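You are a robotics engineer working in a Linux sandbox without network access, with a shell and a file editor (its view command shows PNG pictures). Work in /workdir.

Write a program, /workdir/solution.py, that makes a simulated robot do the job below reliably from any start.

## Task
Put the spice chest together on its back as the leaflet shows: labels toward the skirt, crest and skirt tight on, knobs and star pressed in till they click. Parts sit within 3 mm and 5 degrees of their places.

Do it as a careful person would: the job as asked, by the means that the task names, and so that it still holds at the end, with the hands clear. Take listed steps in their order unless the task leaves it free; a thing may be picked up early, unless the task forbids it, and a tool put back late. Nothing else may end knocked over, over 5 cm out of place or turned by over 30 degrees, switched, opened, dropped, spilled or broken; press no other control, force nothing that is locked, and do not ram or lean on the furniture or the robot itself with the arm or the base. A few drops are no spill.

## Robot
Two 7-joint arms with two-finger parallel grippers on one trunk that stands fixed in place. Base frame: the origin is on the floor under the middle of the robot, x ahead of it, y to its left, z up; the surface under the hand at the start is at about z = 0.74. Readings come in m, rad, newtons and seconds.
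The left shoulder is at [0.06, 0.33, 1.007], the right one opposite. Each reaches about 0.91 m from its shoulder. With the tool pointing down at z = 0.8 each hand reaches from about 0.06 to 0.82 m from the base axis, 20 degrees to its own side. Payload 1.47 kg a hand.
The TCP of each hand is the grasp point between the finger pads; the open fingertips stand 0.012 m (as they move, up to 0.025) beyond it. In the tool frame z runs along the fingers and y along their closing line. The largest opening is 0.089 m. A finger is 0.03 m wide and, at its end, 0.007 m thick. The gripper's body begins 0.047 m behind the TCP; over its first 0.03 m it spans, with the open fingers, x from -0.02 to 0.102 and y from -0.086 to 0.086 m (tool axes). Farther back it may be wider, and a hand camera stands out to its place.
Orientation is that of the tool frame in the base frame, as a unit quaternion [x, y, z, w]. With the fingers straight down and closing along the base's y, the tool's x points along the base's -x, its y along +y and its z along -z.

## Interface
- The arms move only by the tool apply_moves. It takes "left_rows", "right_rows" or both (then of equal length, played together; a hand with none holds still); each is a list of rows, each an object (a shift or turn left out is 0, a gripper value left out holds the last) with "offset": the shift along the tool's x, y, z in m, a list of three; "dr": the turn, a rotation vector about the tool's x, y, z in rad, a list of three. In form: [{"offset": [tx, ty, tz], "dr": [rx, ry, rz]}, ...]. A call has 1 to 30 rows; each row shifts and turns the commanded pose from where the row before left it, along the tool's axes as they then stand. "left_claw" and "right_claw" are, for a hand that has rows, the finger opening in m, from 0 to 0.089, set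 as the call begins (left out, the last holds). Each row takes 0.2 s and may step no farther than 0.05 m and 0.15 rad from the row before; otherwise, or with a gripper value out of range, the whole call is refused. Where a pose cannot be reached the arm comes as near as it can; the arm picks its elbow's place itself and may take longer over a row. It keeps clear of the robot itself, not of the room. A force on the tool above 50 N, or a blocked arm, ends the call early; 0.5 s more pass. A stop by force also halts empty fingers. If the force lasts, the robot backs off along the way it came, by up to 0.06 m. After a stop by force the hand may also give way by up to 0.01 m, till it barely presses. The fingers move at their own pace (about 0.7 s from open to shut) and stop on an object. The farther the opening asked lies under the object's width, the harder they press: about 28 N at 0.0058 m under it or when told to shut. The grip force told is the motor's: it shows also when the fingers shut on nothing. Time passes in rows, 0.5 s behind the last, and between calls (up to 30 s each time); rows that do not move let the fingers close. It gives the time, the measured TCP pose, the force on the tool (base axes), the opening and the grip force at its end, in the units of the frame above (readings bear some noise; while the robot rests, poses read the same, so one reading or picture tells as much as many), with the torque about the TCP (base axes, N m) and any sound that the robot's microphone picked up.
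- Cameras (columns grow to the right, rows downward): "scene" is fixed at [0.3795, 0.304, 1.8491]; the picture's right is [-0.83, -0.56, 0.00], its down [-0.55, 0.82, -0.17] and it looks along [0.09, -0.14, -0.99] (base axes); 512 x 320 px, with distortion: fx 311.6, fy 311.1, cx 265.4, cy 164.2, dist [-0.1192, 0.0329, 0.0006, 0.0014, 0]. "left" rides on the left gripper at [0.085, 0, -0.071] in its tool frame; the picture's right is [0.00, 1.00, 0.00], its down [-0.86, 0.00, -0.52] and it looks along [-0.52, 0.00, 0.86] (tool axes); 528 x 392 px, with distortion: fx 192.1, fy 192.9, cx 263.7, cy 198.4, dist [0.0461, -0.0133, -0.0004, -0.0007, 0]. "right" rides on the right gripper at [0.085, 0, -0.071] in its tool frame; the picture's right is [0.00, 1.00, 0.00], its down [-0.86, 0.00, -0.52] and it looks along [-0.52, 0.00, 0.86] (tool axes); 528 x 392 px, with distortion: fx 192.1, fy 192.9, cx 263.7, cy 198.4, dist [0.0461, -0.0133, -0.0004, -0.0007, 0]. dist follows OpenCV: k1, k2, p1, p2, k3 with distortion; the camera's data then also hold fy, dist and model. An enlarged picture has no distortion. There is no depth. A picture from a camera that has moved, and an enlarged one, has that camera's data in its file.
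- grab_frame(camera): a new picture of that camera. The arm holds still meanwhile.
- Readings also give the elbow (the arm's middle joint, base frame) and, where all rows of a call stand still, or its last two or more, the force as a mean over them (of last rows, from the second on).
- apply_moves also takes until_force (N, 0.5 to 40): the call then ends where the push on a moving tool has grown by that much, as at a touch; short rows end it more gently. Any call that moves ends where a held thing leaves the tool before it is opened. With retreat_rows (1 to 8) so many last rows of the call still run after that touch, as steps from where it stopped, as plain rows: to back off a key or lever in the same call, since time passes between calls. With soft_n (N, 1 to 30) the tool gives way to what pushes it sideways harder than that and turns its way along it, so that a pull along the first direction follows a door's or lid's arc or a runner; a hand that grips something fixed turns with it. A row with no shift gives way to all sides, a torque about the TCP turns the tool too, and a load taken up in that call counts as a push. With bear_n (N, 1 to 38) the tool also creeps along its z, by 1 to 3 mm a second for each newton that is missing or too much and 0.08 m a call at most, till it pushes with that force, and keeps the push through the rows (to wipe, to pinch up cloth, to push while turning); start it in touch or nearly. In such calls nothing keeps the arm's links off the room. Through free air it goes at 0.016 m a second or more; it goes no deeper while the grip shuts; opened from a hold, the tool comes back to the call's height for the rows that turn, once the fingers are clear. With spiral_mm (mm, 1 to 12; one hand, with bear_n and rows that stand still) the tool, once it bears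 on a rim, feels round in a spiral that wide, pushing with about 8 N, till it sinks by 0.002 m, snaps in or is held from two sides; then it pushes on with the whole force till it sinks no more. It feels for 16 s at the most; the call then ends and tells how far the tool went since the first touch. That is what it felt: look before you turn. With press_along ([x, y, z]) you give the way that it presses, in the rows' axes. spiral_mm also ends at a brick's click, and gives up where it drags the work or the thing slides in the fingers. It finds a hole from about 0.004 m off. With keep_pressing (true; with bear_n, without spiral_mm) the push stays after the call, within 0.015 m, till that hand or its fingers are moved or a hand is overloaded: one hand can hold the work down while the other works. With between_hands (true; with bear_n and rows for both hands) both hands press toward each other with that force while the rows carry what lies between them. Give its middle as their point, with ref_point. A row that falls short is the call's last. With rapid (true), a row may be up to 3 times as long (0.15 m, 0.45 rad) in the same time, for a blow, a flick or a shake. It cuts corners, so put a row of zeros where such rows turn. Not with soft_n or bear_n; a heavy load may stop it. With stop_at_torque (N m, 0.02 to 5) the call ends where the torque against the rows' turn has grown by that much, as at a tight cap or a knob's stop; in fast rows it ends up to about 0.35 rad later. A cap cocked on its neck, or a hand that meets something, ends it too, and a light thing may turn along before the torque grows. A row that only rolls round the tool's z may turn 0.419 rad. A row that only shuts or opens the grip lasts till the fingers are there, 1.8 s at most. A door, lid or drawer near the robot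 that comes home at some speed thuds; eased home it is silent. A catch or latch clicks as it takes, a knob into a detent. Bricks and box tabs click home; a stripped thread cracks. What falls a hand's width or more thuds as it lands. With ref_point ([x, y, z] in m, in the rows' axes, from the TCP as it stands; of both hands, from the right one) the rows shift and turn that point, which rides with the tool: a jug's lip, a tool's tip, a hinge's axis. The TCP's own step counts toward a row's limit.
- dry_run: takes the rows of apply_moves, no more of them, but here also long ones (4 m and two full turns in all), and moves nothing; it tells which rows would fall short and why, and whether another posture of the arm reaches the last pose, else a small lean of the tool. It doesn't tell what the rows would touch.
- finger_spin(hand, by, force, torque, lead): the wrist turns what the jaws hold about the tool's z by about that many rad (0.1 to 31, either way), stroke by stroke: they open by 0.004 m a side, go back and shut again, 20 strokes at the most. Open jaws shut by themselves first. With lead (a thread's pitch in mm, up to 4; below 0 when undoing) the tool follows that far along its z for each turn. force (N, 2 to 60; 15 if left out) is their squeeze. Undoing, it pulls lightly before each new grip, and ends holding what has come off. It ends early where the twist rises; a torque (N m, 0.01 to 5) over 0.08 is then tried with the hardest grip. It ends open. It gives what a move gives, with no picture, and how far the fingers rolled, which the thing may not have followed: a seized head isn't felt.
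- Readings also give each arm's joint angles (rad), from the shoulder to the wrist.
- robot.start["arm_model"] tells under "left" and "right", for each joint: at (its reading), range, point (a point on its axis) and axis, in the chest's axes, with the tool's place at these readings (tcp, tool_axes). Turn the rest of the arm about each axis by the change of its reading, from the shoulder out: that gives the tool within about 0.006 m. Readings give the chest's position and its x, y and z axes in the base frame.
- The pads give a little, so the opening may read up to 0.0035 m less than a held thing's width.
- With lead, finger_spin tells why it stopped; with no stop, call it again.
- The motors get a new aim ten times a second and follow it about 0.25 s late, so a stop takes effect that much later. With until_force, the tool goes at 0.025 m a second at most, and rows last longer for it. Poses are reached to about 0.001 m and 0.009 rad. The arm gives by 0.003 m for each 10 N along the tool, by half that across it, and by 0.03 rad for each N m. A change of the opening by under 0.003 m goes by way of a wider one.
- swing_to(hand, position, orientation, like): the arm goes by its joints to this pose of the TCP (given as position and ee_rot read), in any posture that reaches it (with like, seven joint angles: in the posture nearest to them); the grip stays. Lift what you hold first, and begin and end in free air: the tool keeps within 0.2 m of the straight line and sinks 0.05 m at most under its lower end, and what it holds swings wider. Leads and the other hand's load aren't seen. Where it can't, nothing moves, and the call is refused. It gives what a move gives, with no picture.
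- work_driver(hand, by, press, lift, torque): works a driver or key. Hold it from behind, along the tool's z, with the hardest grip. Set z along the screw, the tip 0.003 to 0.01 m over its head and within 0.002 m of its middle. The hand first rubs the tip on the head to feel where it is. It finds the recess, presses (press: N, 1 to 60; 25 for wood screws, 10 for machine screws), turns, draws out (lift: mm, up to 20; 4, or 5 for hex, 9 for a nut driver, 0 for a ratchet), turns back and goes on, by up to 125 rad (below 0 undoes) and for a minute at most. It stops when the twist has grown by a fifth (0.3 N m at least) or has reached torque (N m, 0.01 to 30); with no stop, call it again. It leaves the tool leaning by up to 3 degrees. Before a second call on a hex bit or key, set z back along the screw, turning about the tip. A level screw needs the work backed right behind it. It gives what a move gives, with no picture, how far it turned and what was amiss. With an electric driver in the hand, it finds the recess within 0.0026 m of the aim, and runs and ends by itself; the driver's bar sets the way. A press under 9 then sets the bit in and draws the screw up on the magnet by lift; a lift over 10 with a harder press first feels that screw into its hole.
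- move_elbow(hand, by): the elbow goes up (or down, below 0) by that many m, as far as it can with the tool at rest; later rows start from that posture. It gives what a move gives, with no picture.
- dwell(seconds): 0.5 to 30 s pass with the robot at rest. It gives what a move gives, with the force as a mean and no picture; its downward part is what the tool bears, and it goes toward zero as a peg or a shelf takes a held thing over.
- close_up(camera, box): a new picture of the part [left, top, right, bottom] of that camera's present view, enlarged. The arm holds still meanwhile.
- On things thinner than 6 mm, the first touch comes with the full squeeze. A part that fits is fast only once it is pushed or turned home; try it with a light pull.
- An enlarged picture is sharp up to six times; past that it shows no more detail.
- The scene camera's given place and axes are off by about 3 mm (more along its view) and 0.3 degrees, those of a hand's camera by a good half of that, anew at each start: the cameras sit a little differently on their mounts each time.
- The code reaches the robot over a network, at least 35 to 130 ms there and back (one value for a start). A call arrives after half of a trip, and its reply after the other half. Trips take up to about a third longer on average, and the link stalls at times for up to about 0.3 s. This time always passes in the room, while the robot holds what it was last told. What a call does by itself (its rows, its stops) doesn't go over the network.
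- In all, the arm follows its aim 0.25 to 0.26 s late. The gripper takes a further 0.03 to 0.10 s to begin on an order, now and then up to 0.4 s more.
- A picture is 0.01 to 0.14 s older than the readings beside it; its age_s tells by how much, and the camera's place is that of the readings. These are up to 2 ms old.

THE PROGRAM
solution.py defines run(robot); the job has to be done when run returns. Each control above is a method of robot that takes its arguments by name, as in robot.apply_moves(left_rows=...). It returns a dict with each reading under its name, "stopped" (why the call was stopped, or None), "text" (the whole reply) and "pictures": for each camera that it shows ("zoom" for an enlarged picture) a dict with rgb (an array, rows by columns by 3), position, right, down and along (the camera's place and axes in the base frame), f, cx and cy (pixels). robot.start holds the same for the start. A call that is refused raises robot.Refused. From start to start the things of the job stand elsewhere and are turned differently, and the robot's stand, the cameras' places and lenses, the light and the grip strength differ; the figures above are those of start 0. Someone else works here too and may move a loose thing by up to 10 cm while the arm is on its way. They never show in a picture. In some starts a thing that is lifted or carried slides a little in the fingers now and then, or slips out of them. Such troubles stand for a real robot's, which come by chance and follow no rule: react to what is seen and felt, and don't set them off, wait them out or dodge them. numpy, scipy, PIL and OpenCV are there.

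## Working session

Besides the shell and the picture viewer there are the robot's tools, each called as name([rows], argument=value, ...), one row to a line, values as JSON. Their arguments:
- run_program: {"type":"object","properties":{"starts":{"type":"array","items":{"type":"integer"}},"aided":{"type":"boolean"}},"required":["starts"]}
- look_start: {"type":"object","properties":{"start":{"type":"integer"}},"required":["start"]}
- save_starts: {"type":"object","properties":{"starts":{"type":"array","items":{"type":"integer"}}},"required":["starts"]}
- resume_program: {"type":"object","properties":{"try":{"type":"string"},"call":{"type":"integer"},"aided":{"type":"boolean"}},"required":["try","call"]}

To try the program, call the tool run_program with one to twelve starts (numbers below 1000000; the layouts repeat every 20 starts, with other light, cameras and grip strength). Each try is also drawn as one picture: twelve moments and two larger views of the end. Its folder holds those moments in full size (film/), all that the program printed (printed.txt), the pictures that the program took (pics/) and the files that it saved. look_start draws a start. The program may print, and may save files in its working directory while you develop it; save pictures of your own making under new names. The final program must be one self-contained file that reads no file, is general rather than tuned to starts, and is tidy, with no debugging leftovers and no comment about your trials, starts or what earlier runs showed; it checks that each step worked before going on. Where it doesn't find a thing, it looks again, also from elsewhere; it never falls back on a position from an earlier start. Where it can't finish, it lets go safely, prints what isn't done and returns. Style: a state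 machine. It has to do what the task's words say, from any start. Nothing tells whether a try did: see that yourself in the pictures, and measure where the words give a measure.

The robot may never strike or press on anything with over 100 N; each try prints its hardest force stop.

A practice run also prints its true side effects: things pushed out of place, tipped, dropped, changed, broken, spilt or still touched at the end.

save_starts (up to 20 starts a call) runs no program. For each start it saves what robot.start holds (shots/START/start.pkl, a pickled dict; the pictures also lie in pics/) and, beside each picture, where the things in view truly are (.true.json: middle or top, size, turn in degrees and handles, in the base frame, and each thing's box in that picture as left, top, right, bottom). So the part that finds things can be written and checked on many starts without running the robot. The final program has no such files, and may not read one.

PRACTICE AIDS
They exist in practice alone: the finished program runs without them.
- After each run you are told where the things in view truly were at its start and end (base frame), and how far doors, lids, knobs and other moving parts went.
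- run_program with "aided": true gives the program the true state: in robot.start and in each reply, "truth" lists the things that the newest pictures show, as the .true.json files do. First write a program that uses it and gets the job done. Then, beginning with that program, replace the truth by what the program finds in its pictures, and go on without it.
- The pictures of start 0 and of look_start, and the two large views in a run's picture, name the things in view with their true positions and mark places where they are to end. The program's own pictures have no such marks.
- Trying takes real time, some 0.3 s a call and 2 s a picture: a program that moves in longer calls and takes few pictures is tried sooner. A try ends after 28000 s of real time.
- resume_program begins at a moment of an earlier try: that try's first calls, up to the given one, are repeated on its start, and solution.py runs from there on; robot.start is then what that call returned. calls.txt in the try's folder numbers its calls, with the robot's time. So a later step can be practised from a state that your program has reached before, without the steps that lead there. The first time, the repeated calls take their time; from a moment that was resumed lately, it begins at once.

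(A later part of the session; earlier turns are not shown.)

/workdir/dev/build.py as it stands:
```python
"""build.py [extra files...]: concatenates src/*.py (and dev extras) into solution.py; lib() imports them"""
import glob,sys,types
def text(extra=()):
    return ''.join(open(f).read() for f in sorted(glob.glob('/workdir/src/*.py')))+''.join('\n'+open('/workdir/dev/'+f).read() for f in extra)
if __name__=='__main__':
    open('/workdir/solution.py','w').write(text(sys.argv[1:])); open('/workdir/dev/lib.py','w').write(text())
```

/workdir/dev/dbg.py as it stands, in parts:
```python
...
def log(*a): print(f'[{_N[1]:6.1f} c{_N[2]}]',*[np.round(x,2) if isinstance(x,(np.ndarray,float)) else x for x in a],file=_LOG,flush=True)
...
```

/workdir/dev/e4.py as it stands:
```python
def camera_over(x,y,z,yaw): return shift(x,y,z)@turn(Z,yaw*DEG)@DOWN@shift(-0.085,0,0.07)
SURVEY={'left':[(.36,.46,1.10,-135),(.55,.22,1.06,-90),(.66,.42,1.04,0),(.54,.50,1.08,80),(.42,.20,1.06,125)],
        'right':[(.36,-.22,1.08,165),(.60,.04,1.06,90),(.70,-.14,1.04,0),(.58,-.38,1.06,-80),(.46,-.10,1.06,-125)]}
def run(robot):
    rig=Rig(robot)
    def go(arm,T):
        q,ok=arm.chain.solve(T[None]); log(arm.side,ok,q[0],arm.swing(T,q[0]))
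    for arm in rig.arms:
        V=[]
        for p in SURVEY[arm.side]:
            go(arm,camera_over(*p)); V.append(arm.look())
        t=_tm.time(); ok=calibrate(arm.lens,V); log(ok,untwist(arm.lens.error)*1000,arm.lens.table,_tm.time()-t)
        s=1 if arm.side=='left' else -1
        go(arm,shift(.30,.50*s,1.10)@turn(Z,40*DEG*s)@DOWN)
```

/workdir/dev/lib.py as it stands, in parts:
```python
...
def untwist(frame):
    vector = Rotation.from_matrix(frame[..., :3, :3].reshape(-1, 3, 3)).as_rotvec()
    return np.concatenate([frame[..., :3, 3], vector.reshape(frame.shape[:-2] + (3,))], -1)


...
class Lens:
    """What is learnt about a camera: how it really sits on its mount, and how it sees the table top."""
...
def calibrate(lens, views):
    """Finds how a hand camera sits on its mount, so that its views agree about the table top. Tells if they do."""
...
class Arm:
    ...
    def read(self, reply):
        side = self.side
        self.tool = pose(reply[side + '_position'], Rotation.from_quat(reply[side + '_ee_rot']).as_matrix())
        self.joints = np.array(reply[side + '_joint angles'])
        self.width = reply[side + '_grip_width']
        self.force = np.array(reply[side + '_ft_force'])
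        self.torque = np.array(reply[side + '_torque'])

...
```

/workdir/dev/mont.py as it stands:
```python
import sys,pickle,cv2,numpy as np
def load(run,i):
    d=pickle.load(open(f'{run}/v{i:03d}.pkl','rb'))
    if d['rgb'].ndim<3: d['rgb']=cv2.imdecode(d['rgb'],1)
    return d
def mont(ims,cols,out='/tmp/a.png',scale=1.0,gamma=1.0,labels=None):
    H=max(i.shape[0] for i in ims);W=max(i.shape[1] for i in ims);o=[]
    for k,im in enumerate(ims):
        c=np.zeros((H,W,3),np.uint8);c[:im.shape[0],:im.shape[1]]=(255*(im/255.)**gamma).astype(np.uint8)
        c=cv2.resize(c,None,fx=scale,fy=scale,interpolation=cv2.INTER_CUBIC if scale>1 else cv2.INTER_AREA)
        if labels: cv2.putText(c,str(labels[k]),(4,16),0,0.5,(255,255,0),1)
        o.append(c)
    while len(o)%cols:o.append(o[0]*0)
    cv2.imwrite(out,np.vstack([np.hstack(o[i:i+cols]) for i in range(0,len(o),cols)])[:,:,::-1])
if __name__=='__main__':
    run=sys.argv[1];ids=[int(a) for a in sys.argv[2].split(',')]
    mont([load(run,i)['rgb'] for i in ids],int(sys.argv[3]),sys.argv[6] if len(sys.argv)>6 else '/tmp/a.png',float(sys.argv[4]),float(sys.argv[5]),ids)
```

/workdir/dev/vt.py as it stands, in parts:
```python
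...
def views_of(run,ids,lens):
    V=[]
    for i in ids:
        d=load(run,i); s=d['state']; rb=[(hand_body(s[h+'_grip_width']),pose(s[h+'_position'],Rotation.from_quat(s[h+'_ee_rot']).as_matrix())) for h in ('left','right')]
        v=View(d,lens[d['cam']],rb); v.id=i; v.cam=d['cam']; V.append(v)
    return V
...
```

run_program(starts=[0,2,9,10,11,15,16,19], aided=true)

```text
start 0: the program crashed; ended at 3 s after 1 calls; force stops 0; side effects: none; picture: runs/007_start0/film.png
truly, at the start (base frame, m): black spice chest case middle [0.523, 0.215, 0.771], turned 22.0 degrees; long slotted divider middle [0.704, 0.485, 0.776], turned -90.0 degrees; short slotted divider middle [0.616, 0.485, 0.776], turned -90.0 degrees; short slotted divider middle [0.66, 0.485, 0.776], turned -90.0 degrees; red spice drawer middle [0.624, 0.024, 0.774], turned 3.0 degrees; yellow spice drawer middle [0.672, -0.124, 0.774], turned -142.0 degrees; green spice drawer middle [0.855, -0.059, 0.774], turned -87.0 degrees; blue spice drawer middle [0.738, 0.112, 0.774], turned 154.0 degrees; cream spice drawer middle [0.743, 0.022, 0.774], turned 71.0 degrees; brown spice drawer middle [0.57, -0.132, 0.774], turned 101.0 degrees; arched crest board middle [0.518, 0.461, 0.748], turned -79.0 degrees; scalloped skirt board middle [0.405, 0.467, 0.748], turned 95.0 degrees; wooden drawer knob middle [0.52, -0.181, 0.754], turned -78.0 degrees; wooden drawer knob middle [0.366, 0.005, 0.754], turned -115.0 degrees; wooden drawer knob middle [0.62, -0.047, 0.754], turned 170.0 degrees; wooden drawer knob middle [0.43, 0.08, 0.754], turned 111.0 degrees
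truly, at the end (base frame, m): black spice chest case middle [0.523, 0.215, 0.771], turned 22.0 degrees; long slotted divider middle [0.704, 0.485, 0.776], turned -90.0 degrees; short slotted divider middle [0.616, 0.485, 0.776], turned -90.0 degrees; short slotted divider middle [0.66, 0.485, 0.776], turned -90.0 degrees; red spice drawer middle [0.624, 0.024, 0.774], turned 3.0 degrees; yellow spice drawer middle [0.672, -0.124, 0.774], turned -142.0 degrees; green spice drawer middle [0.855, -0.059, 0.774], turned -87.0 degrees; blue spice drawer middle [0.738, 0.112, 0.774], turned 154.0 degrees; cream spice drawer middle [0.743, 0.022, 0.774], turned 71.0 degrees; brown spice drawer middle [0.57, -0.132, 0.774], turned 101.0 degrees; arched crest board middle [0.518, 0.461, 0.748], turned -79.0 degrees; scalloped skirt board middle [0.405, 0.467, 0.748], turned 95.0 degrees; wooden drawer knob middle [0.52, -0.181, 0.754], turned -78.0 degrees; wooden drawer knob middle [0.366, 0.005, 0.754], turned -115.0 degrees; wooden drawer knob middle [0.62, -0.047, 0.754], turned 170.0 degrees; wooden drawer knob middle [0.43, 0.08, 0.754], turned 111.0 degrees
Traceback (most recent call last):
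numpy._core._exceptions._UFuncOutputCastingError: Cannot cast ufunc 'multiply' output from dtype('float64') to dtype('bool') with casting rule 'same_kind'

During handling of the above exception, another exception occurred:

Traceback (most recent call last):
  File "solution.py", line 951, in run
    go(arm,camera_over(*p)); V.append(arm.look())
    ~~^^^^^^^^^^^^^^^^^^^^^
  File "solution.py", line 947, in go
    q,ok=arm.chain.solve(T[None]); log(arm.side,ok,q[0],arm.swing(T,q[0]))
                                   ~~~^^^^^^^^^^^^^^^^^^^^^^^^^^^^^^^^^^^^
  File "solution.py", line 923, in log
    def log(*a): print(f'[{_N[1]:6.1f} c{_N[2]}]',*[np.round(x,2) if isinstance(x,(np.ndarray,float)) else x for x in a],file=_LOG,flush=True)
                                                    ~~~~~~~~^^^^^
numpy._core._exceptions._UFuncOutputCastingError: Cannot cast ufunc 'multiply' output from dtype('float64') to dtype('bool') with casting rule 'same_kind'

start 2: the program crashed; ended at 3 s after 1 calls; force stops 0; side effects: none; picture: runs/007_start2/film.png
truly, at the start (base frame, m): black spice chest case middle [0.497, 0.199, 0.771], turned 170.0 degrees; long slotted divider middle [0.704, 0.485, 0.776], turned -90.0 degrees; short slotted divider middle [0.616, 0.485, 0.776], turned -90.0 degrees; short slotted divider middle [0.66, 0.485, 0.776], turned -90.0 degrees; red spice drawer middle [0.681, 0.084, 0.774], turned 77.0 degrees; yellow spice drawer middle [0.578, -0.256, 0.774], turned 91.0 degrees; green spice drawer middle [0.699, 0.201, 0.774], turned 84.0 degrees; blue spice drawer middle [0.508, 0.059, 0.774], turned 63.0 degrees; cream spice drawer middle [0.846, -0.16, 0.774], turned -180.0 degrees; brown spice drawer middle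 [0.583, -0.03, 0.774], turned 91.0 degrees; arched crest board middle [0.519, 0.486, 0.748], turned -96.0 degrees; scalloped skirt board middle [0.418, 0.502, 0.748], turned -97.0 degrees; wooden drawer knob middle [0.69, -0.189, 0.754], turned 18.0 degrees; wooden drawer knob middle [0.367, -0.092, 0.754], turned -92.0 degrees; wooden drawer knob middle [0.547, -0.089, 0.754], turned -74.0 degrees; wooden drawer knob middle [0.393, 0.079, 0.748], turned -150.0 degrees
truly, at the end (base frame, m): black spice chest case middle [0.497, 0.199, 0.771], turned 170.0 degrees; long slotted divider middle [0.704, 0.485, 0.776], turned -90.0 degrees; short slotted divider middle [0.616, 0.485, 0.776], turned -90.0 degrees; short slotted divider middle [0.66, 0.485, 0.776], turned -90.0 degrees; red spice drawer middle [0.681, 0.084, 0.774], turned 77.0 degrees; yellow spice drawer middle [0.578, -0.256, 0.774], turned 91.0 degrees; green spice drawer middle [0.699, 0.201, 0.774], turned 84.0 degrees; blue spice drawer middle [0.508, 0.059, 0.774], turned 63.0 degrees; cream spice drawer middle [0.846, -0.16, 0.774], turned -180.0 degrees; brown spice drawer middle [0.583, -0.03, 0.774], turned 91.0 degrees; arched crest board middle [0.519, 0.486, 0.748], turned -96.0 degrees; scalloped skirt board middle [0.418, 0.502, 0.748], turned -97.0 degrees; wooden drawer knob middle [0.69, -0.189, 0.754], turned 18.0 degrees; wooden drawer knob middle [0.367, -0.092, 0.754], turned -92.0 degrees; wooden drawer knob middle [0.547, -0.089, 0.754], turned -74.0 degrees; wooden drawer knob middle [0.393, 0.079, 0.748], turned -150.0 degrees
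Traceback (most recent call last):
numpy._core._exceptions._UFuncOutputCastingError: Cannot cast ufunc 'multiply' output from dtype('float64') to dtype('bool') with casting rule 'same_kind'

During handling of the above exception, another exception occurred:

Traceback (most recent call last):
  File "solution.py", line 951, in run
    go(arm,camera_over(*p)); V.append(arm.look())
    ~~^^^^^^^^^^^^^^^^^^^^^
  File "solution.py", line 947, in go
    q,ok=arm.chain.solve(T[None]); log(arm.side,ok,q[0],arm.swing(T,q[0]))
                                   ~~~^^^^^^^^^^^^^^^^^^^^^^^^^^^^^^^^^^^^
  File "solution.py", line 923, in log
    def log(*a): print(f'[{_N[1]:6.1f} c{_N[2]}]',*[np.round(x,2) if isinstance(x,(np.ndarray,float)) else x for x in a],file=_LOG,flush=True)
                                                    ~~~~~~~~^^^^^
numpy._core._exceptions._UFuncOutputCastingError: Cannot cast ufunc 'multiply' output from dtype('float64') to dtype('bool') with casting rule 'same_kind'

start 9: the program crashed; ended at 3 s after 1 calls; force stops 0; side effects: none; picture: runs/007_start9/film.png
truly, at the start (base frame, m): black spice chest case middle [0.617, 0.203, 0.771], turned -110.0 degrees; long slotted divider middle [0.754, 0.485, 0.776], turned -90.0 degrees; short slotted divider middle [0.666, 0.485, 0.776], turned -90.0 degrees; short slotted divider middle [0.71, 0.485, 0.776], turned -90.0 degrees; red spice drawer middle [0.678, -0.039, 0.774], turned -101.0 degrees; yellow spice drawer middle [0.575, -0.117, 0.774], turned -140.0 degrees; green spice drawer middle [0.819, -0.159, 0.774], turned -171.0 degrees; blue spice drawer middle [0.594, 0.011, 0.774], turned -93.0 degrees; cream spice drawer middle [0.677, -0.141, 0.774],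 turned -51.0 degrees; brown spice drawer middle [0.785, 0.057, 0.774], turned 84.0 degrees; arched crest board middle [0.551, 0.464, 0.748], turned -67.0 degrees; scalloped skirt board middle [0.426, 0.491, 0.748], turned -86.0 degrees; wooden drawer knob middle [0.509, 0.029, 0.754], turned 131.0 degrees; wooden drawer knob middle [0.825, -0.019, 0.754], turned -148.0 degrees; wooden drawer knob middle [0.478, 0.125, 0.754], turned 81.0 degrees; wooden drawer knob middle [0.737, -0.012, 0.754], turned -101.0 degrees
truly, at the end (base frame, m): black spice chest case middle [0.617, 0.203, 0.771], turned -110.0 degrees; long slotted divider middle [0.754, 0.485, 0.776], turned -90.0 degrees; short slotted divider middle [0.666, 0.485, 0.776], turned -90.0 degrees; short slotted divider middle [0.71, 0.485, 0.776], turned -90.0 degrees; red spice drawer middle [0.678, -0.039, 0.774], turned -101.0 degrees; yellow spice drawer middle [0.575, -0.117, 0.774], turned -140.0 degrees; green spice drawer middle [0.819, -0.159, 0.774], turned -171.0 degrees; blue spice drawer middle [0.594, 0.011, 0.774], turned -93.0 degrees; cream spice drawer middle [0.677, -0.141, 0.774], turned -51.0 degrees; brown spice drawer middle [0.785, 0.057, 0.774], turned 84.0 degrees; arched crest board middle [0.551, 0.464, 0.748], turned -67.0 degrees; scalloped skirt board middle [0.426, 0.491, 0.748], turned -86.0 degrees; wooden drawer knob middle [0.509, 0.029, 0.754], turned 131.0 degrees; wooden drawer knob middle [0.825, -0.019, 0.754], turned -148.0 degrees; wooden drawer knob middle [0.478, 0.125, 0.754], turned 81.0 degrees; wooden drawer knob middle [0.737, -0.012, 0.754], turned -101.0 degrees
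Traceback (most recent call last):
numpy._core._exceptions._UFuncOutputCastingError: Cannot cast ufunc 'multiply' output from dtype('float64') to dtype('bool') with casting rule 'same_kind'

During handling of the above exception, another exception occurred:

Traceback (most recent call last):
  File "solution.py", line 951, in run
    go(arm,camera_over(*p)); V.append(arm.look())
    ~~^^^^^^^^^^^^^^^^^^^^^
  File "solution.py", line 947, in go
    q,ok=arm.chain.solve(T[None]); log(arm.side,ok,q[0],arm.swing(T,q[0]))
                                   ~~~^^^^^^^^^^^^^^^^^^^^^^^^^^^^^^^^^^^^
  File "solution.py", line 923, in log
    def log(*a): print(f'[{_N[1]:6.1f} c{_N[2]}]',*[np.round(x,2) if isinstance(x,(np.ndarray,float)) else x for x in a],file=_LOG,flush=True)
                                                    ~~~~~~~~^^^^^
numpy._core._exceptions._UFuncOutputCastingError: Cannot cast ufunc 'multiply' output from dtype('float64') to dtype('bool') with casting rule 'same_kind'

start 10: the program crashed; ended at 3 s after 1 calls; force stops 0; side effects: none; picture: runs/007_start10/film.png
truly, at the start (base frame, m): black spice chest case middle [0.559, 0.187, 0.771], turned -16.0 degrees; long slotted divider middle [0.654, 0.535, 0.776], turned -90.0 degrees; short slotted divider middle [0.566, 0.535, 0.776], turned -90.0 degrees; short slotted divider middle [0.61, 0.535, 0.776], turned -90.0 degrees; red spice drawer middle [0.662, -0.145, 0.774], turned -129.0 degrees; yellow spice drawer middle [0.605, -0.034, 0.774], turned 162.0 degrees; green spice drawer middle [0.589, 0.38, 0.774], turned 81.0 degrees; blue spice drawer middle [0.471, 0.041, 0.774], turned -26.0 degrees; cream spice drawer middle [0.735, -0.055, 0.774], turned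 -88.0 degrees; brown spice drawer middle [0.373, -0.214, 0.774], turned -143.0 degrees; arched crest board middle [0.468, 0.478, 0.748], turned 82.0 degrees; scalloped skirt board middle [0.353, 0.486, 0.748], turned 87.0 degrees; wooden drawer knob middle [0.406, 0.183, 0.754], turned -11.0 degrees; wooden drawer knob middle [0.463, -0.051, 0.754], turned 102.0 degrees; wooden drawer knob middle [0.376, 0.101, 0.754], turned -174.0 degrees; wooden drawer knob middle [0.317, -0.151, 0.754], turned 94.0 degrees
truly, at the end (base frame, m): black spice chest case middle [0.559, 0.187, 0.771], turned -16.0 degrees; long slotted divider middle [0.654, 0.535, 0.776], turned -90.0 degrees; short slotted divider middle [0.566, 0.535, 0.776], turned -90.0 degrees; short slotted divider middle [0.61, 0.535, 0.776], turned -90.0 degrees; red spice drawer middle [0.662, -0.145, 0.774], turned -129.0 degrees; yellow spice drawer middle [0.605, -0.034, 0.774], turned 162.0 degrees; green spice drawer middle [0.589, 0.38, 0.774], turned 81.0 degrees; blue spice drawer middle [0.471, 0.041, 0.774], turned -26.0 degrees; cream spice drawer middle [0.735, -0.055, 0.774], turned -88.0 degrees; brown spice drawer middle [0.373, -0.214, 0.774], turned -143.0 degrees; arched crest board middle [0.468, 0.478, 0.748], turned 82.0 degrees; scalloped skirt board middle [0.353, 0.486, 0.748], turned 87.0 degrees; wooden drawer knob middle [0.406, 0.183, 0.754], turned -11.0 degrees; wooden drawer knob middle [0.463, -0.051, 0.754], turned 102.0 degrees; wooden drawer knob middle [0.376, 0.101, 0.754], turned -174.0 degrees; wooden drawer knob middle [0.317, -0.151, 0.754], turned 94.0 degrees
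Traceback (most recent call last):
numpy._core._exceptions._UFuncOutputCastingError: Cannot cast ufunc 'multiply' output from dtype('float64') to dtype('bool') with casting rule 'same_kind'

During handling of the above exception, another exception occurred:

Traceback (most recent call last):
  File "solution.py", line 951, in run
    go(arm,camera_over(*p)); V.append(arm.look())
    ~~^^^^^^^^^^^^^^^^^^^^^
  File "solution.py", line 947, in go
    q,ok=arm.chain.solve(T[None]); log(arm.side,ok,q[0],arm.swing(T,q[0]))
                                   ~~~^^^^^^^^^^^^^^^^^^^^^^^^^^^^^^^^^^^^
  File "solution.py", line 923, in log
    def log(*a): print(f'[{_N[1]:6.1f} c{_N[2]}]',*[np.round(x,2) if isinstance(x,(np.ndarray,float)) else x for x in a],file=_LOG,flush=True)
                                                    ~~~~~~~~^^^^^
numpy._core._exceptions._UFuncOutputCastingError: Cannot cast ufunc 'multiply' output from dtype('float64') to dtype('bool') with casting rule 'same_kind'

start 11: the program crashed; ended at 3 s after 1 calls; force stops 0; side effects: none; picture: runs/007_start11/film.png
truly, at the start (base frame, m): black spice chest case middle [0.572, 0.349, 0.771], turned -179.0 degrees; long slotted divider middle [0.754, 0.585, 0.776], turned -90.0 degrees; short slotted divider middle [0.666, 0.585, 0.776], turned -90.0 degrees; short slotted divider middle [0.71, 0.585, 0.776], turned -90.0 degrees; red spice drawer middle [0.727, 0.039, 0.774], turned -177.0 degrees; yellow spice drawer middle [0.609, -0.055, 0.774], turned 167.0 degrees; green spice drawer middle [0.45, 0.146, 0.774], turned -175.0 degrees; blue spice drawer middle [0.547, -0.164, 0.774], turned 96.0 degrees; cream spice drawer middle [0.725, -0.1, 0.774], turned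 -111.0 degrees; brown spice drawer middle [0.614, 0.2, 0.774], turned -158.0 degrees; arched crest board middle [0.581, 0.558, 0.748], turned -91.0 degrees; scalloped skirt board middle [0.496, 0.589, 0.748], turned 96.0 degrees; wooden drawer knob middle [0.521, 0.129, 0.754], turned -142.0 degrees; wooden drawer knob middle [0.476, 0.254, 0.754], turned -169.0 degrees; wooden drawer knob middle [0.626, 0.076, 0.754], turned 150.0 degrees; wooden drawer knob middle [0.491, -0.176, 0.75], turned -154.0 degrees
truly, at the end (base frame, m): black spice chest case middle [0.572, 0.349, 0.771], turned -179.0 degrees; long slotted divider middle [0.754, 0.585, 0.776], turned -90.0 degrees; short slotted divider middle [0.666, 0.585, 0.776], turned -90.0 degrees; short slotted divider middle [0.71, 0.585, 0.776], turned -90.0 degrees; red spice drawer middle [0.727, 0.039, 0.774], turned -177.0 degrees; yellow spice drawer middle [0.609, -0.055, 0.774], turned 167.0 degrees; green spice drawer middle [0.45, 0.146, 0.774], turned -175.0 degrees; blue spice drawer middle [0.547, -0.164, 0.774], turned 96.0 degrees; cream spice drawer middle [0.725, -0.1, 0.774], turned -111.0 degrees; brown spice drawer middle [0.614, 0.2, 0.774], turned -158.0 degrees; arched crest board middle [0.581, 0.558, 0.748], turned -91.0 degrees; scalloped skirt board middle [0.496, 0.589, 0.748], turned 96.0 degrees; wooden drawer knob middle [0.521, 0.129, 0.754], turned -142.0 degrees; wooden drawer knob middle [0.476, 0.254, 0.754], turned -169.0 degrees; wooden drawer knob middle [0.626, 0.076, 0.754], turned 150.0 degrees; wooden drawer knob middle [0.491, -0.176, 0.75], turned -154.0 degrees
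Traceback (most recent call last):
numpy._core._exceptions._UFuncOutputCastingError: Cannot cast ufunc 'multiply' output from dtype('float64') to dtype('bool') with casting rule 'same_kind'

During handling of the above exception, another exception occurred:

Traceback (most recent call last):
  File "solution.py", line 951, in run
    go(arm,camera_over(*p)); V.append(arm.look())
    ~~^^^^^^^^^^^^^^^^^^^^^
  File "solution.py", line 947, in go
    q,ok=arm.chain.solve(T[None]); log(arm.side,ok,q[0],arm.swing(T,q[0]))
                                   ~~~^^^^^^^^^^^^^^^^^^^^^^^^^^^^^^^^^^^^
  File "solution.py", line 923, in log
    def log(*a): print(f'[{_N[1]:6.1f} c{_N[2]}]',*[np.round(x,2) if isinstance(x,(np.ndarray,float)) else x for x in a],file=_LOG,flush=True)
                                                    ~~~~~~~~^^^^^
numpy._core._exceptions._UFuncOutputCastingError: Cannot cast ufunc 'multiply' output from dtype('float64') to dtype('bool') with casting rule 'same_kind'

start 15: the program crashed; ended at 7 s after 1 calls; force stops 0; side effects: none; picture: runs/007_start15/film.png
truly, at the start (base frame, m): black spice chest case middle [0.548, 0.289, 0.771], turned 170.0 degrees; long slotted divider middle [0.754, 0.585, 0.776], turned -90.0 degrees; short slotted divider middle [0.666, 0.585, 0.776], turned -90.0 degrees; short slotted divider middle [0.71, 0.585, 0.776], turned -90.0 degrees; red spice drawer middle [0.656, 0.096, 0.774], turned -22.0 degrees; yellow spice drawer middle [0.728, 0.319, 0.774], turned 76.0 degrees; green spice drawer middle [0.852, 0.004, 0.774], turned -33.0 degrees; blue spice drawer middle [0.757, 0.22, 0.774], turned -99.0 degrees; cream spice drawer middle [0.723, -0.001, 0.774], turned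 -159.0 degrees; brown spice drawer middle [0.625, -0.023, 0.774], turned 179.0 degrees; arched crest board middle [0.46, 0.572, 0.748], turned -91.0 degrees; scalloped skirt board middle [0.629, 0.436, 0.748], turned 172.0 degrees; wooden drawer knob middle [0.445, 0.162, 0.754], turned -25.0 degrees; wooden drawer knob middle [0.412, 0.082, 0.754], turned -162.0 degrees; wooden drawer knob middle [0.612, -0.078, 0.754], turned 28.0 degrees; wooden drawer knob middle [0.56, 0.148, 0.754], turned -32.0 degrees
truly, at the end (base frame, m): black spice chest case middle [0.548, 0.289, 0.771], turned 170.0 degrees; long slotted divider middle [0.754, 0.585, 0.776], turned -90.0 degrees; short slotted divider middle [0.666, 0.585, 0.776], turned -90.0 degrees; short slotted divider middle [0.71, 0.585, 0.776], turned -90.0 degrees; red spice drawer middle [0.656, 0.096, 0.774], turned -22.0 degrees; yellow spice drawer middle [0.728, 0.319, 0.774], turned 76.0 degrees; green spice drawer middle [0.852, 0.004, 0.774], turned -33.0 degrees; blue spice drawer middle [0.757, 0.22, 0.774], turned -99.0 degrees; cream spice drawer middle [0.723, -0.001, 0.774], turned -159.0 degrees; brown spice drawer middle [0.625, -0.023, 0.774], turned 179.0 degrees; arched crest board middle [0.46, 0.572, 0.748], turned -91.0 degrees; scalloped skirt board middle [0.629, 0.436, 0.748], turned 172.0 degrees; wooden drawer knob middle [0.445, 0.162, 0.754], turned -25.0 degrees; wooden drawer knob middle [0.412, 0.082, 0.754], turned -162.0 degrees; wooden drawer knob middle [0.612, -0.078, 0.754], turned 28.0 degrees; wooden drawer knob middle [0.56, 0.148, 0.754], turned -32.0 degrees
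Traceback (most recent call last):
numpy._core._exceptions._UFuncOutputCastingError: Cannot cast ufunc 'multiply' output from dtype('float64') to dtype('bool') with casting rule 'same_kind'

During handling of the above exception, another exception occurred:

Traceback (most recent call last):
  File "solution.py", line 951, in run
    go(arm,camera_over(*p)); V.append(arm.look())
    ~~^^^^^^^^^^^^^^^^^^^^^
  File "solution.py", line 947, in go
    q,ok=arm.chain.solve(T[None]); log(arm.side,ok,q[0],arm.swing(T,q[0]))
                                   ~~~^^^^^^^^^^^^^^^^^^^^^^^^^^^^^^^^^^^^
  File "solution.py", line 923, in log
    def log(*a): print(f'[{_N[1]:6.1f} c{_N[2]}]',*[np.round(x,2) if isinstance(x,(np.ndarray,float)) else x for x in a],file=_LOG,flush=True)
                                                    ~~~~~~~~^^^^^
numpy._core._exceptions._UFuncOutputCastingError: Cannot cast ufunc 'multiply' output from dtype('float64') to dtype('bool') with casting rule 'same_kind'

start 16: the program crashed; ended at 2 s after 1 calls; force stops 0; side effects: none; picture: runs/007_start16/film.png
truly, at the start (base frame, m): black spice chest case middle [0.668, 0.124, 0.771], turned -84.0 degrees; long slotted divider middle [0.754, 0.435, 0.776], turned -90.0 degrees; short slotted divider middle [0.666, 0.435, 0.776], turned -90.0 degrees; short slotted divider middle [0.71, 0.435, 0.776], turned -90.0 degrees; red spice drawer middle [0.671, -0.158, 0.774], turned -51.0 degrees; yellow spice drawer middle [0.615, -0.245, 0.774], turned -90.0 degrees; green spice drawer middle [0.7, -0.066, 0.774], turned -108.0 degrees; blue spice drawer middle [0.51, 0.009, 0.774], turned -2.0 degrees; cream spice drawer middle [0.883, -0.104, 0.774], turned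 -78.0 degrees; brown spice drawer middle [0.793, -0.176, 0.774], turned -165.0 degrees; arched crest board middle [0.598, 0.367, 0.748], turned -92.0 degrees; scalloped skirt board middle [0.46, 0.378, 0.748], turned -125.0 degrees; wooden drawer knob middle [0.637, -0.053, 0.754], turned -55.0 degrees; wooden drawer knob middle [0.428, -0.174, 0.754], turned -45.0 degrees; wooden drawer knob middle [0.424, 0.056, 0.754], turned -15.0 degrees; wooden drawer knob middle [0.472, 0.072, 0.754], turned -106.0 degrees
truly, at the end (base frame, m): black spice chest case middle [0.668, 0.124, 0.771], turned -84.0 degrees; long slotted divider middle [0.754, 0.435, 0.776], turned -90.0 degrees; short slotted divider middle [0.666, 0.435, 0.776], turned -90.0 degrees; short slotted divider middle [0.71, 0.435, 0.776], turned -90.0 degrees; red spice drawer middle [0.671, -0.158, 0.774], turned -51.0 degrees; yellow spice drawer middle [0.615, -0.245, 0.774], turned -90.0 degrees; green spice drawer middle [0.7, -0.066, 0.774], turned -108.0 degrees; blue spice drawer middle [0.51, 0.009, 0.774], turned -2.0 degrees; cream spice drawer middle [0.883, -0.104, 0.774], turned -78.0 degrees; brown spice drawer middle [0.793, -0.176, 0.774], turned -165.0 degrees; arched crest board middle [0.598, 0.367, 0.748], turned -92.0 degrees; scalloped skirt board middle [0.46, 0.378, 0.748], turned -125.0 degrees; wooden drawer knob middle [0.637, -0.053, 0.754], turned -55.0 degrees; wooden drawer knob middle [0.428, -0.174, 0.754], turned -45.0 degrees; wooden drawer knob middle [0.424, 0.056, 0.754], turned -15.0 degrees; wooden drawer knob middle [0.472, 0.072, 0.754], turned -106.0 degrees
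Traceback (most recent call last):
numpy._core._exceptions._UFuncOutputCastingError: Cannot cast ufunc 'multiply' output from dtype('float64') to dtype('bool') with casting rule 'same_kind'

During handling of the above exception, another exception occurred:

Traceback (most recent call last):
  File "solution.py", line 951, in run
    go(arm,camera_over(*p)); V.append(arm.look())
    ~~^^^^^^^^^^^^^^^^^^^^^
  File "solution.py", line 947, in go
    q,ok=arm.chain.solve(T[None]); log(arm.side,ok,q[0],arm.swing(T,q[0]))
                                   ~~~^^^^^^^^^^^^^^^^^^^^^^^^^^^^^^^^^^^^
  File "solution.py", line 923, in log
    def log(*a): print(f'[{_N[1]:6.1f} c{_N[2]}]',*[np.round(x,2) if isinstance(x,(np.ndarray,float)) else x for x in a],file=_LOG,flush=True)
                                                    ~~~~~~~~^^^^^
numpy._core._exceptions._UFuncOutputCastingError: Cannot cast ufunc 'multiply' output from dtype('float64') to dtype('bool') with casting rule 'same_kind'

start 19: the program crashed; ended at 2 s after 1 calls; force stops 0; side effects: none; picture: runs/007_start19/film.png
truly, at the start (base frame, m): black spice chest case middle [0.537, 0.18, 0.771], turned -87.0 degrees; long slotted divider middle [0.704, 0.485, 0.776], turned -90.0 degrees; short slotted divider middle [0.616, 0.485, 0.776], turned -90.0 degrees; short slotted divider middle [0.66, 0.485, 0.776], turned -90.0 degrees; red spice drawer middle [0.672, 0.065, 0.774], turned -56.0 degrees; yellow spice drawer middle [0.514, -0.214, 0.774], turned -179.0 degrees; green spice drawer middle [0.775, -0.096, 0.774], turned -156.0 degrees; blue spice drawer middle [0.741, -0.198, 0.774], turned -116.0 degrees; cream spice drawer middle [0.639, -0.206, 0.774],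 turned 84.0 degrees; brown spice drawer middle [0.604, -0.067, 0.774], turned 150.0 degrees; arched crest board middle [0.445, 0.557, 0.748], turned -87.0 degrees; scalloped skirt board middle [0.407, 0.307, 0.748], turned -100.0 degrees; wooden drawer knob middle [0.575, 0.039, 0.754], turned -140.0 degrees; wooden drawer knob middle [0.41, -0.238, 0.754], turned 4.0 degrees; wooden drawer knob middle [0.437, 0.042, 0.754], turned 158.0 degrees; wooden drawer knob middle [0.726, -0.002, 0.754], turned 85.0 degrees
truly, at the end (base frame, m): black spice chest case middle [0.537, 0.18, 0.771], turned -87.0 degrees; long slotted divider middle [0.704, 0.485, 0.776], turned -90.0 degrees; short slotted divider middle [0.616, 0.485, 0.776], turned -90.0 degrees; short slotted divider middle [0.66, 0.485, 0.776], turned -90.0 degrees; red spice drawer middle [0.672, 0.065, 0.774], turned -56.0 degrees; yellow spice drawer middle [0.514, -0.214, 0.774], turned -179.0 degrees; green spice drawer middle [0.775, -0.096, 0.774], turned -156.0 degrees; blue spice drawer middle [0.741, -0.198, 0.774], turned -116.0 degrees; cream spice drawer middle [0.639, -0.206, 0.774], turned 84.0 degrees; brown spice drawer middle [0.604, -0.067, 0.774], turned 150.0 degrees; arched crest board middle [0.445, 0.557, 0.748], turned -87.0 degrees; scalloped skirt board middle [0.407, 0.307, 0.748], turned -100.0 degrees; wooden drawer knob middle [0.575, 0.039, 0.754], turned -140.0 degrees; wooden drawer knob middle [0.41, -0.238, 0.754], turned 4.0 degrees; wooden drawer knob middle [0.437, 0.042, 0.754], turned 158.0 degrees; wooden drawer knob middle [0.726, -0.002, 0.754], turned 85.0 degrees
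Traceback (most recent call last):
numpy._core._exceptions._UFuncOutputCastingError: Cannot cast ufunc 'multiply' output from dtype('float64') to dtype('bool') with casting rule 'same_kind'

During handling of the above exception, another exception occurred:

Traceback (most recent call last):
  File "solution.py", line 951, in run
    go(arm,camera_over(*p)); V.append(arm.look())
    ~~^^^^^^^^^^^^^^^^^^^^^
  File "solution.py", line 947, in go
    q,ok=arm.chain.solve(T[None]); log(arm.side,ok,q[0],arm.swing(T,q[0]))
                                   ~~~^^^^^^^^^^^^^^^^^^^^^^^^^^^^^^^^^^^^
  File "solution.py", line 923, in log
    def log(*a): print(f'[{_N[1]:6.1f} c{_N[2]}]',*[np.round(x,2) if isinstance(x,(np.ndarray,float)) else x for x in a],file=_LOG,flush=True)
                                                    ~~~~~~~~^^^^^
numpy._core._exceptions._UFuncOutputCastingError: Cannot cast ufunc 'multiply' output from dtype('float64') to dtype('bool') with casting rule 'same_kind'
```

```bash
cd /workdir; ls runs; cat runs/007_start0/log.txt; grep -h -E "^\[.*\] (True|False)" runs/007_*/log.txt
```

```text
002_start4
003_start4
004_start4
005_start0
005_start11
005_start15
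005_start2
006_start14
007_start0
007_start10
007_start11
007_start15
007_start16
007_start19
007_start2
007_start9
```

```bash
cd /workdir/dev; rm -rf ../runs/007_*
python - <<'EOF'
s=open('dbg.py').read()
s=s.replace("np.round(x,2) if isinstance(x,(np.ndarray,float)) else x for x in a","np.round(x*1.0,2).tolist() if isinstance(x,(np.ndarray,float,np.floating)) else x for x in a")
open('dbg.py','w').write(s)
open('tail.py','w').write('''_run=run
def run(robot):
    import traceback
    try: _run(robot)
    except Exception: log('CRASH',traceback.format_exc()); print('CRASH, see log')
    log('cpu',_tm.process_time(),'wall',_tm.time()-_T0)
''')
EOF
python build.py dbg.py e4.py tail.py; python - <<'EOF'
from vt import *
for s in (2,15):
    lens={h:Lens() for h in ('left','right')}
    V=views_of(f'../runs/005_start{s}',range(1,31),lens)
    for h in lens:
        t=time.time(); ok=calibrate(lens[h],[v for v in V if v.cam==h and v.id%3!=0]); print(ok,(untwist(lens[h].error)*1000).round(2),(np.load(f'/tmp/corr{s}{h}.npy')*1000).round(2),round(time.time()-t,1))
EOF
```

```text
True [-0.94 -0.08  1.84 -0.77  1.32 -2.22] [-1.07  0.15  2.17  0.1   1.42 -1.58] 3.0
True [ 0.22  1.2   5.8   7.   -1.59  3.55] [ 0.7   0.41  5.61  3.93 -3.14  3.41] 2.6
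True [-0.99  0.45 -0.5  -0.16  1.73  2.5 ] [-0.48  0.1  -0.51 -1.55  0.76  1.86] 2.6
True [-1.94  2.91  0.7   0.12  1.74 -3.2 ] [-1.01  1.56  2.11 -1.18 -1.29 -2.02] 2.5
```

```bash
cd /workdir && ls && wc -l src/* dev/*
```

```text
dev
pics
runs
shots
solution.py
src
start0
    22 src/00_head.py
    91 src/10_geometry.py
    70 src/20_kinematics.py
   265 src/30_shapes.py
   288 src/40_vision.py
    66 src/45_calibration.py
   116 src/50_arm.py
    60 dev/base.py
     6 dev/build.py
    56 dev/cal0.py
    37 dev/cal1.py
    30 dev/col.py
    20 dev/dbg.py
    41 dev/e1.py
    33 dev/e2.py
    22 dev/e3.py
    14 dev/e4.py
   918 dev/lib.py
     7 dev/m1.py
    22 dev/m2.py
    21 dev/m3.py
    19 dev/m4.py
    17 dev/mont.py
    13 dev/shots.py
    14 dev/t1.py
    22 dev/t2.py
    18 dev/t3.py
     6 dev/tail.py
    31 dev/vis0.py
    39 dev/vt.py
  2384 total
```

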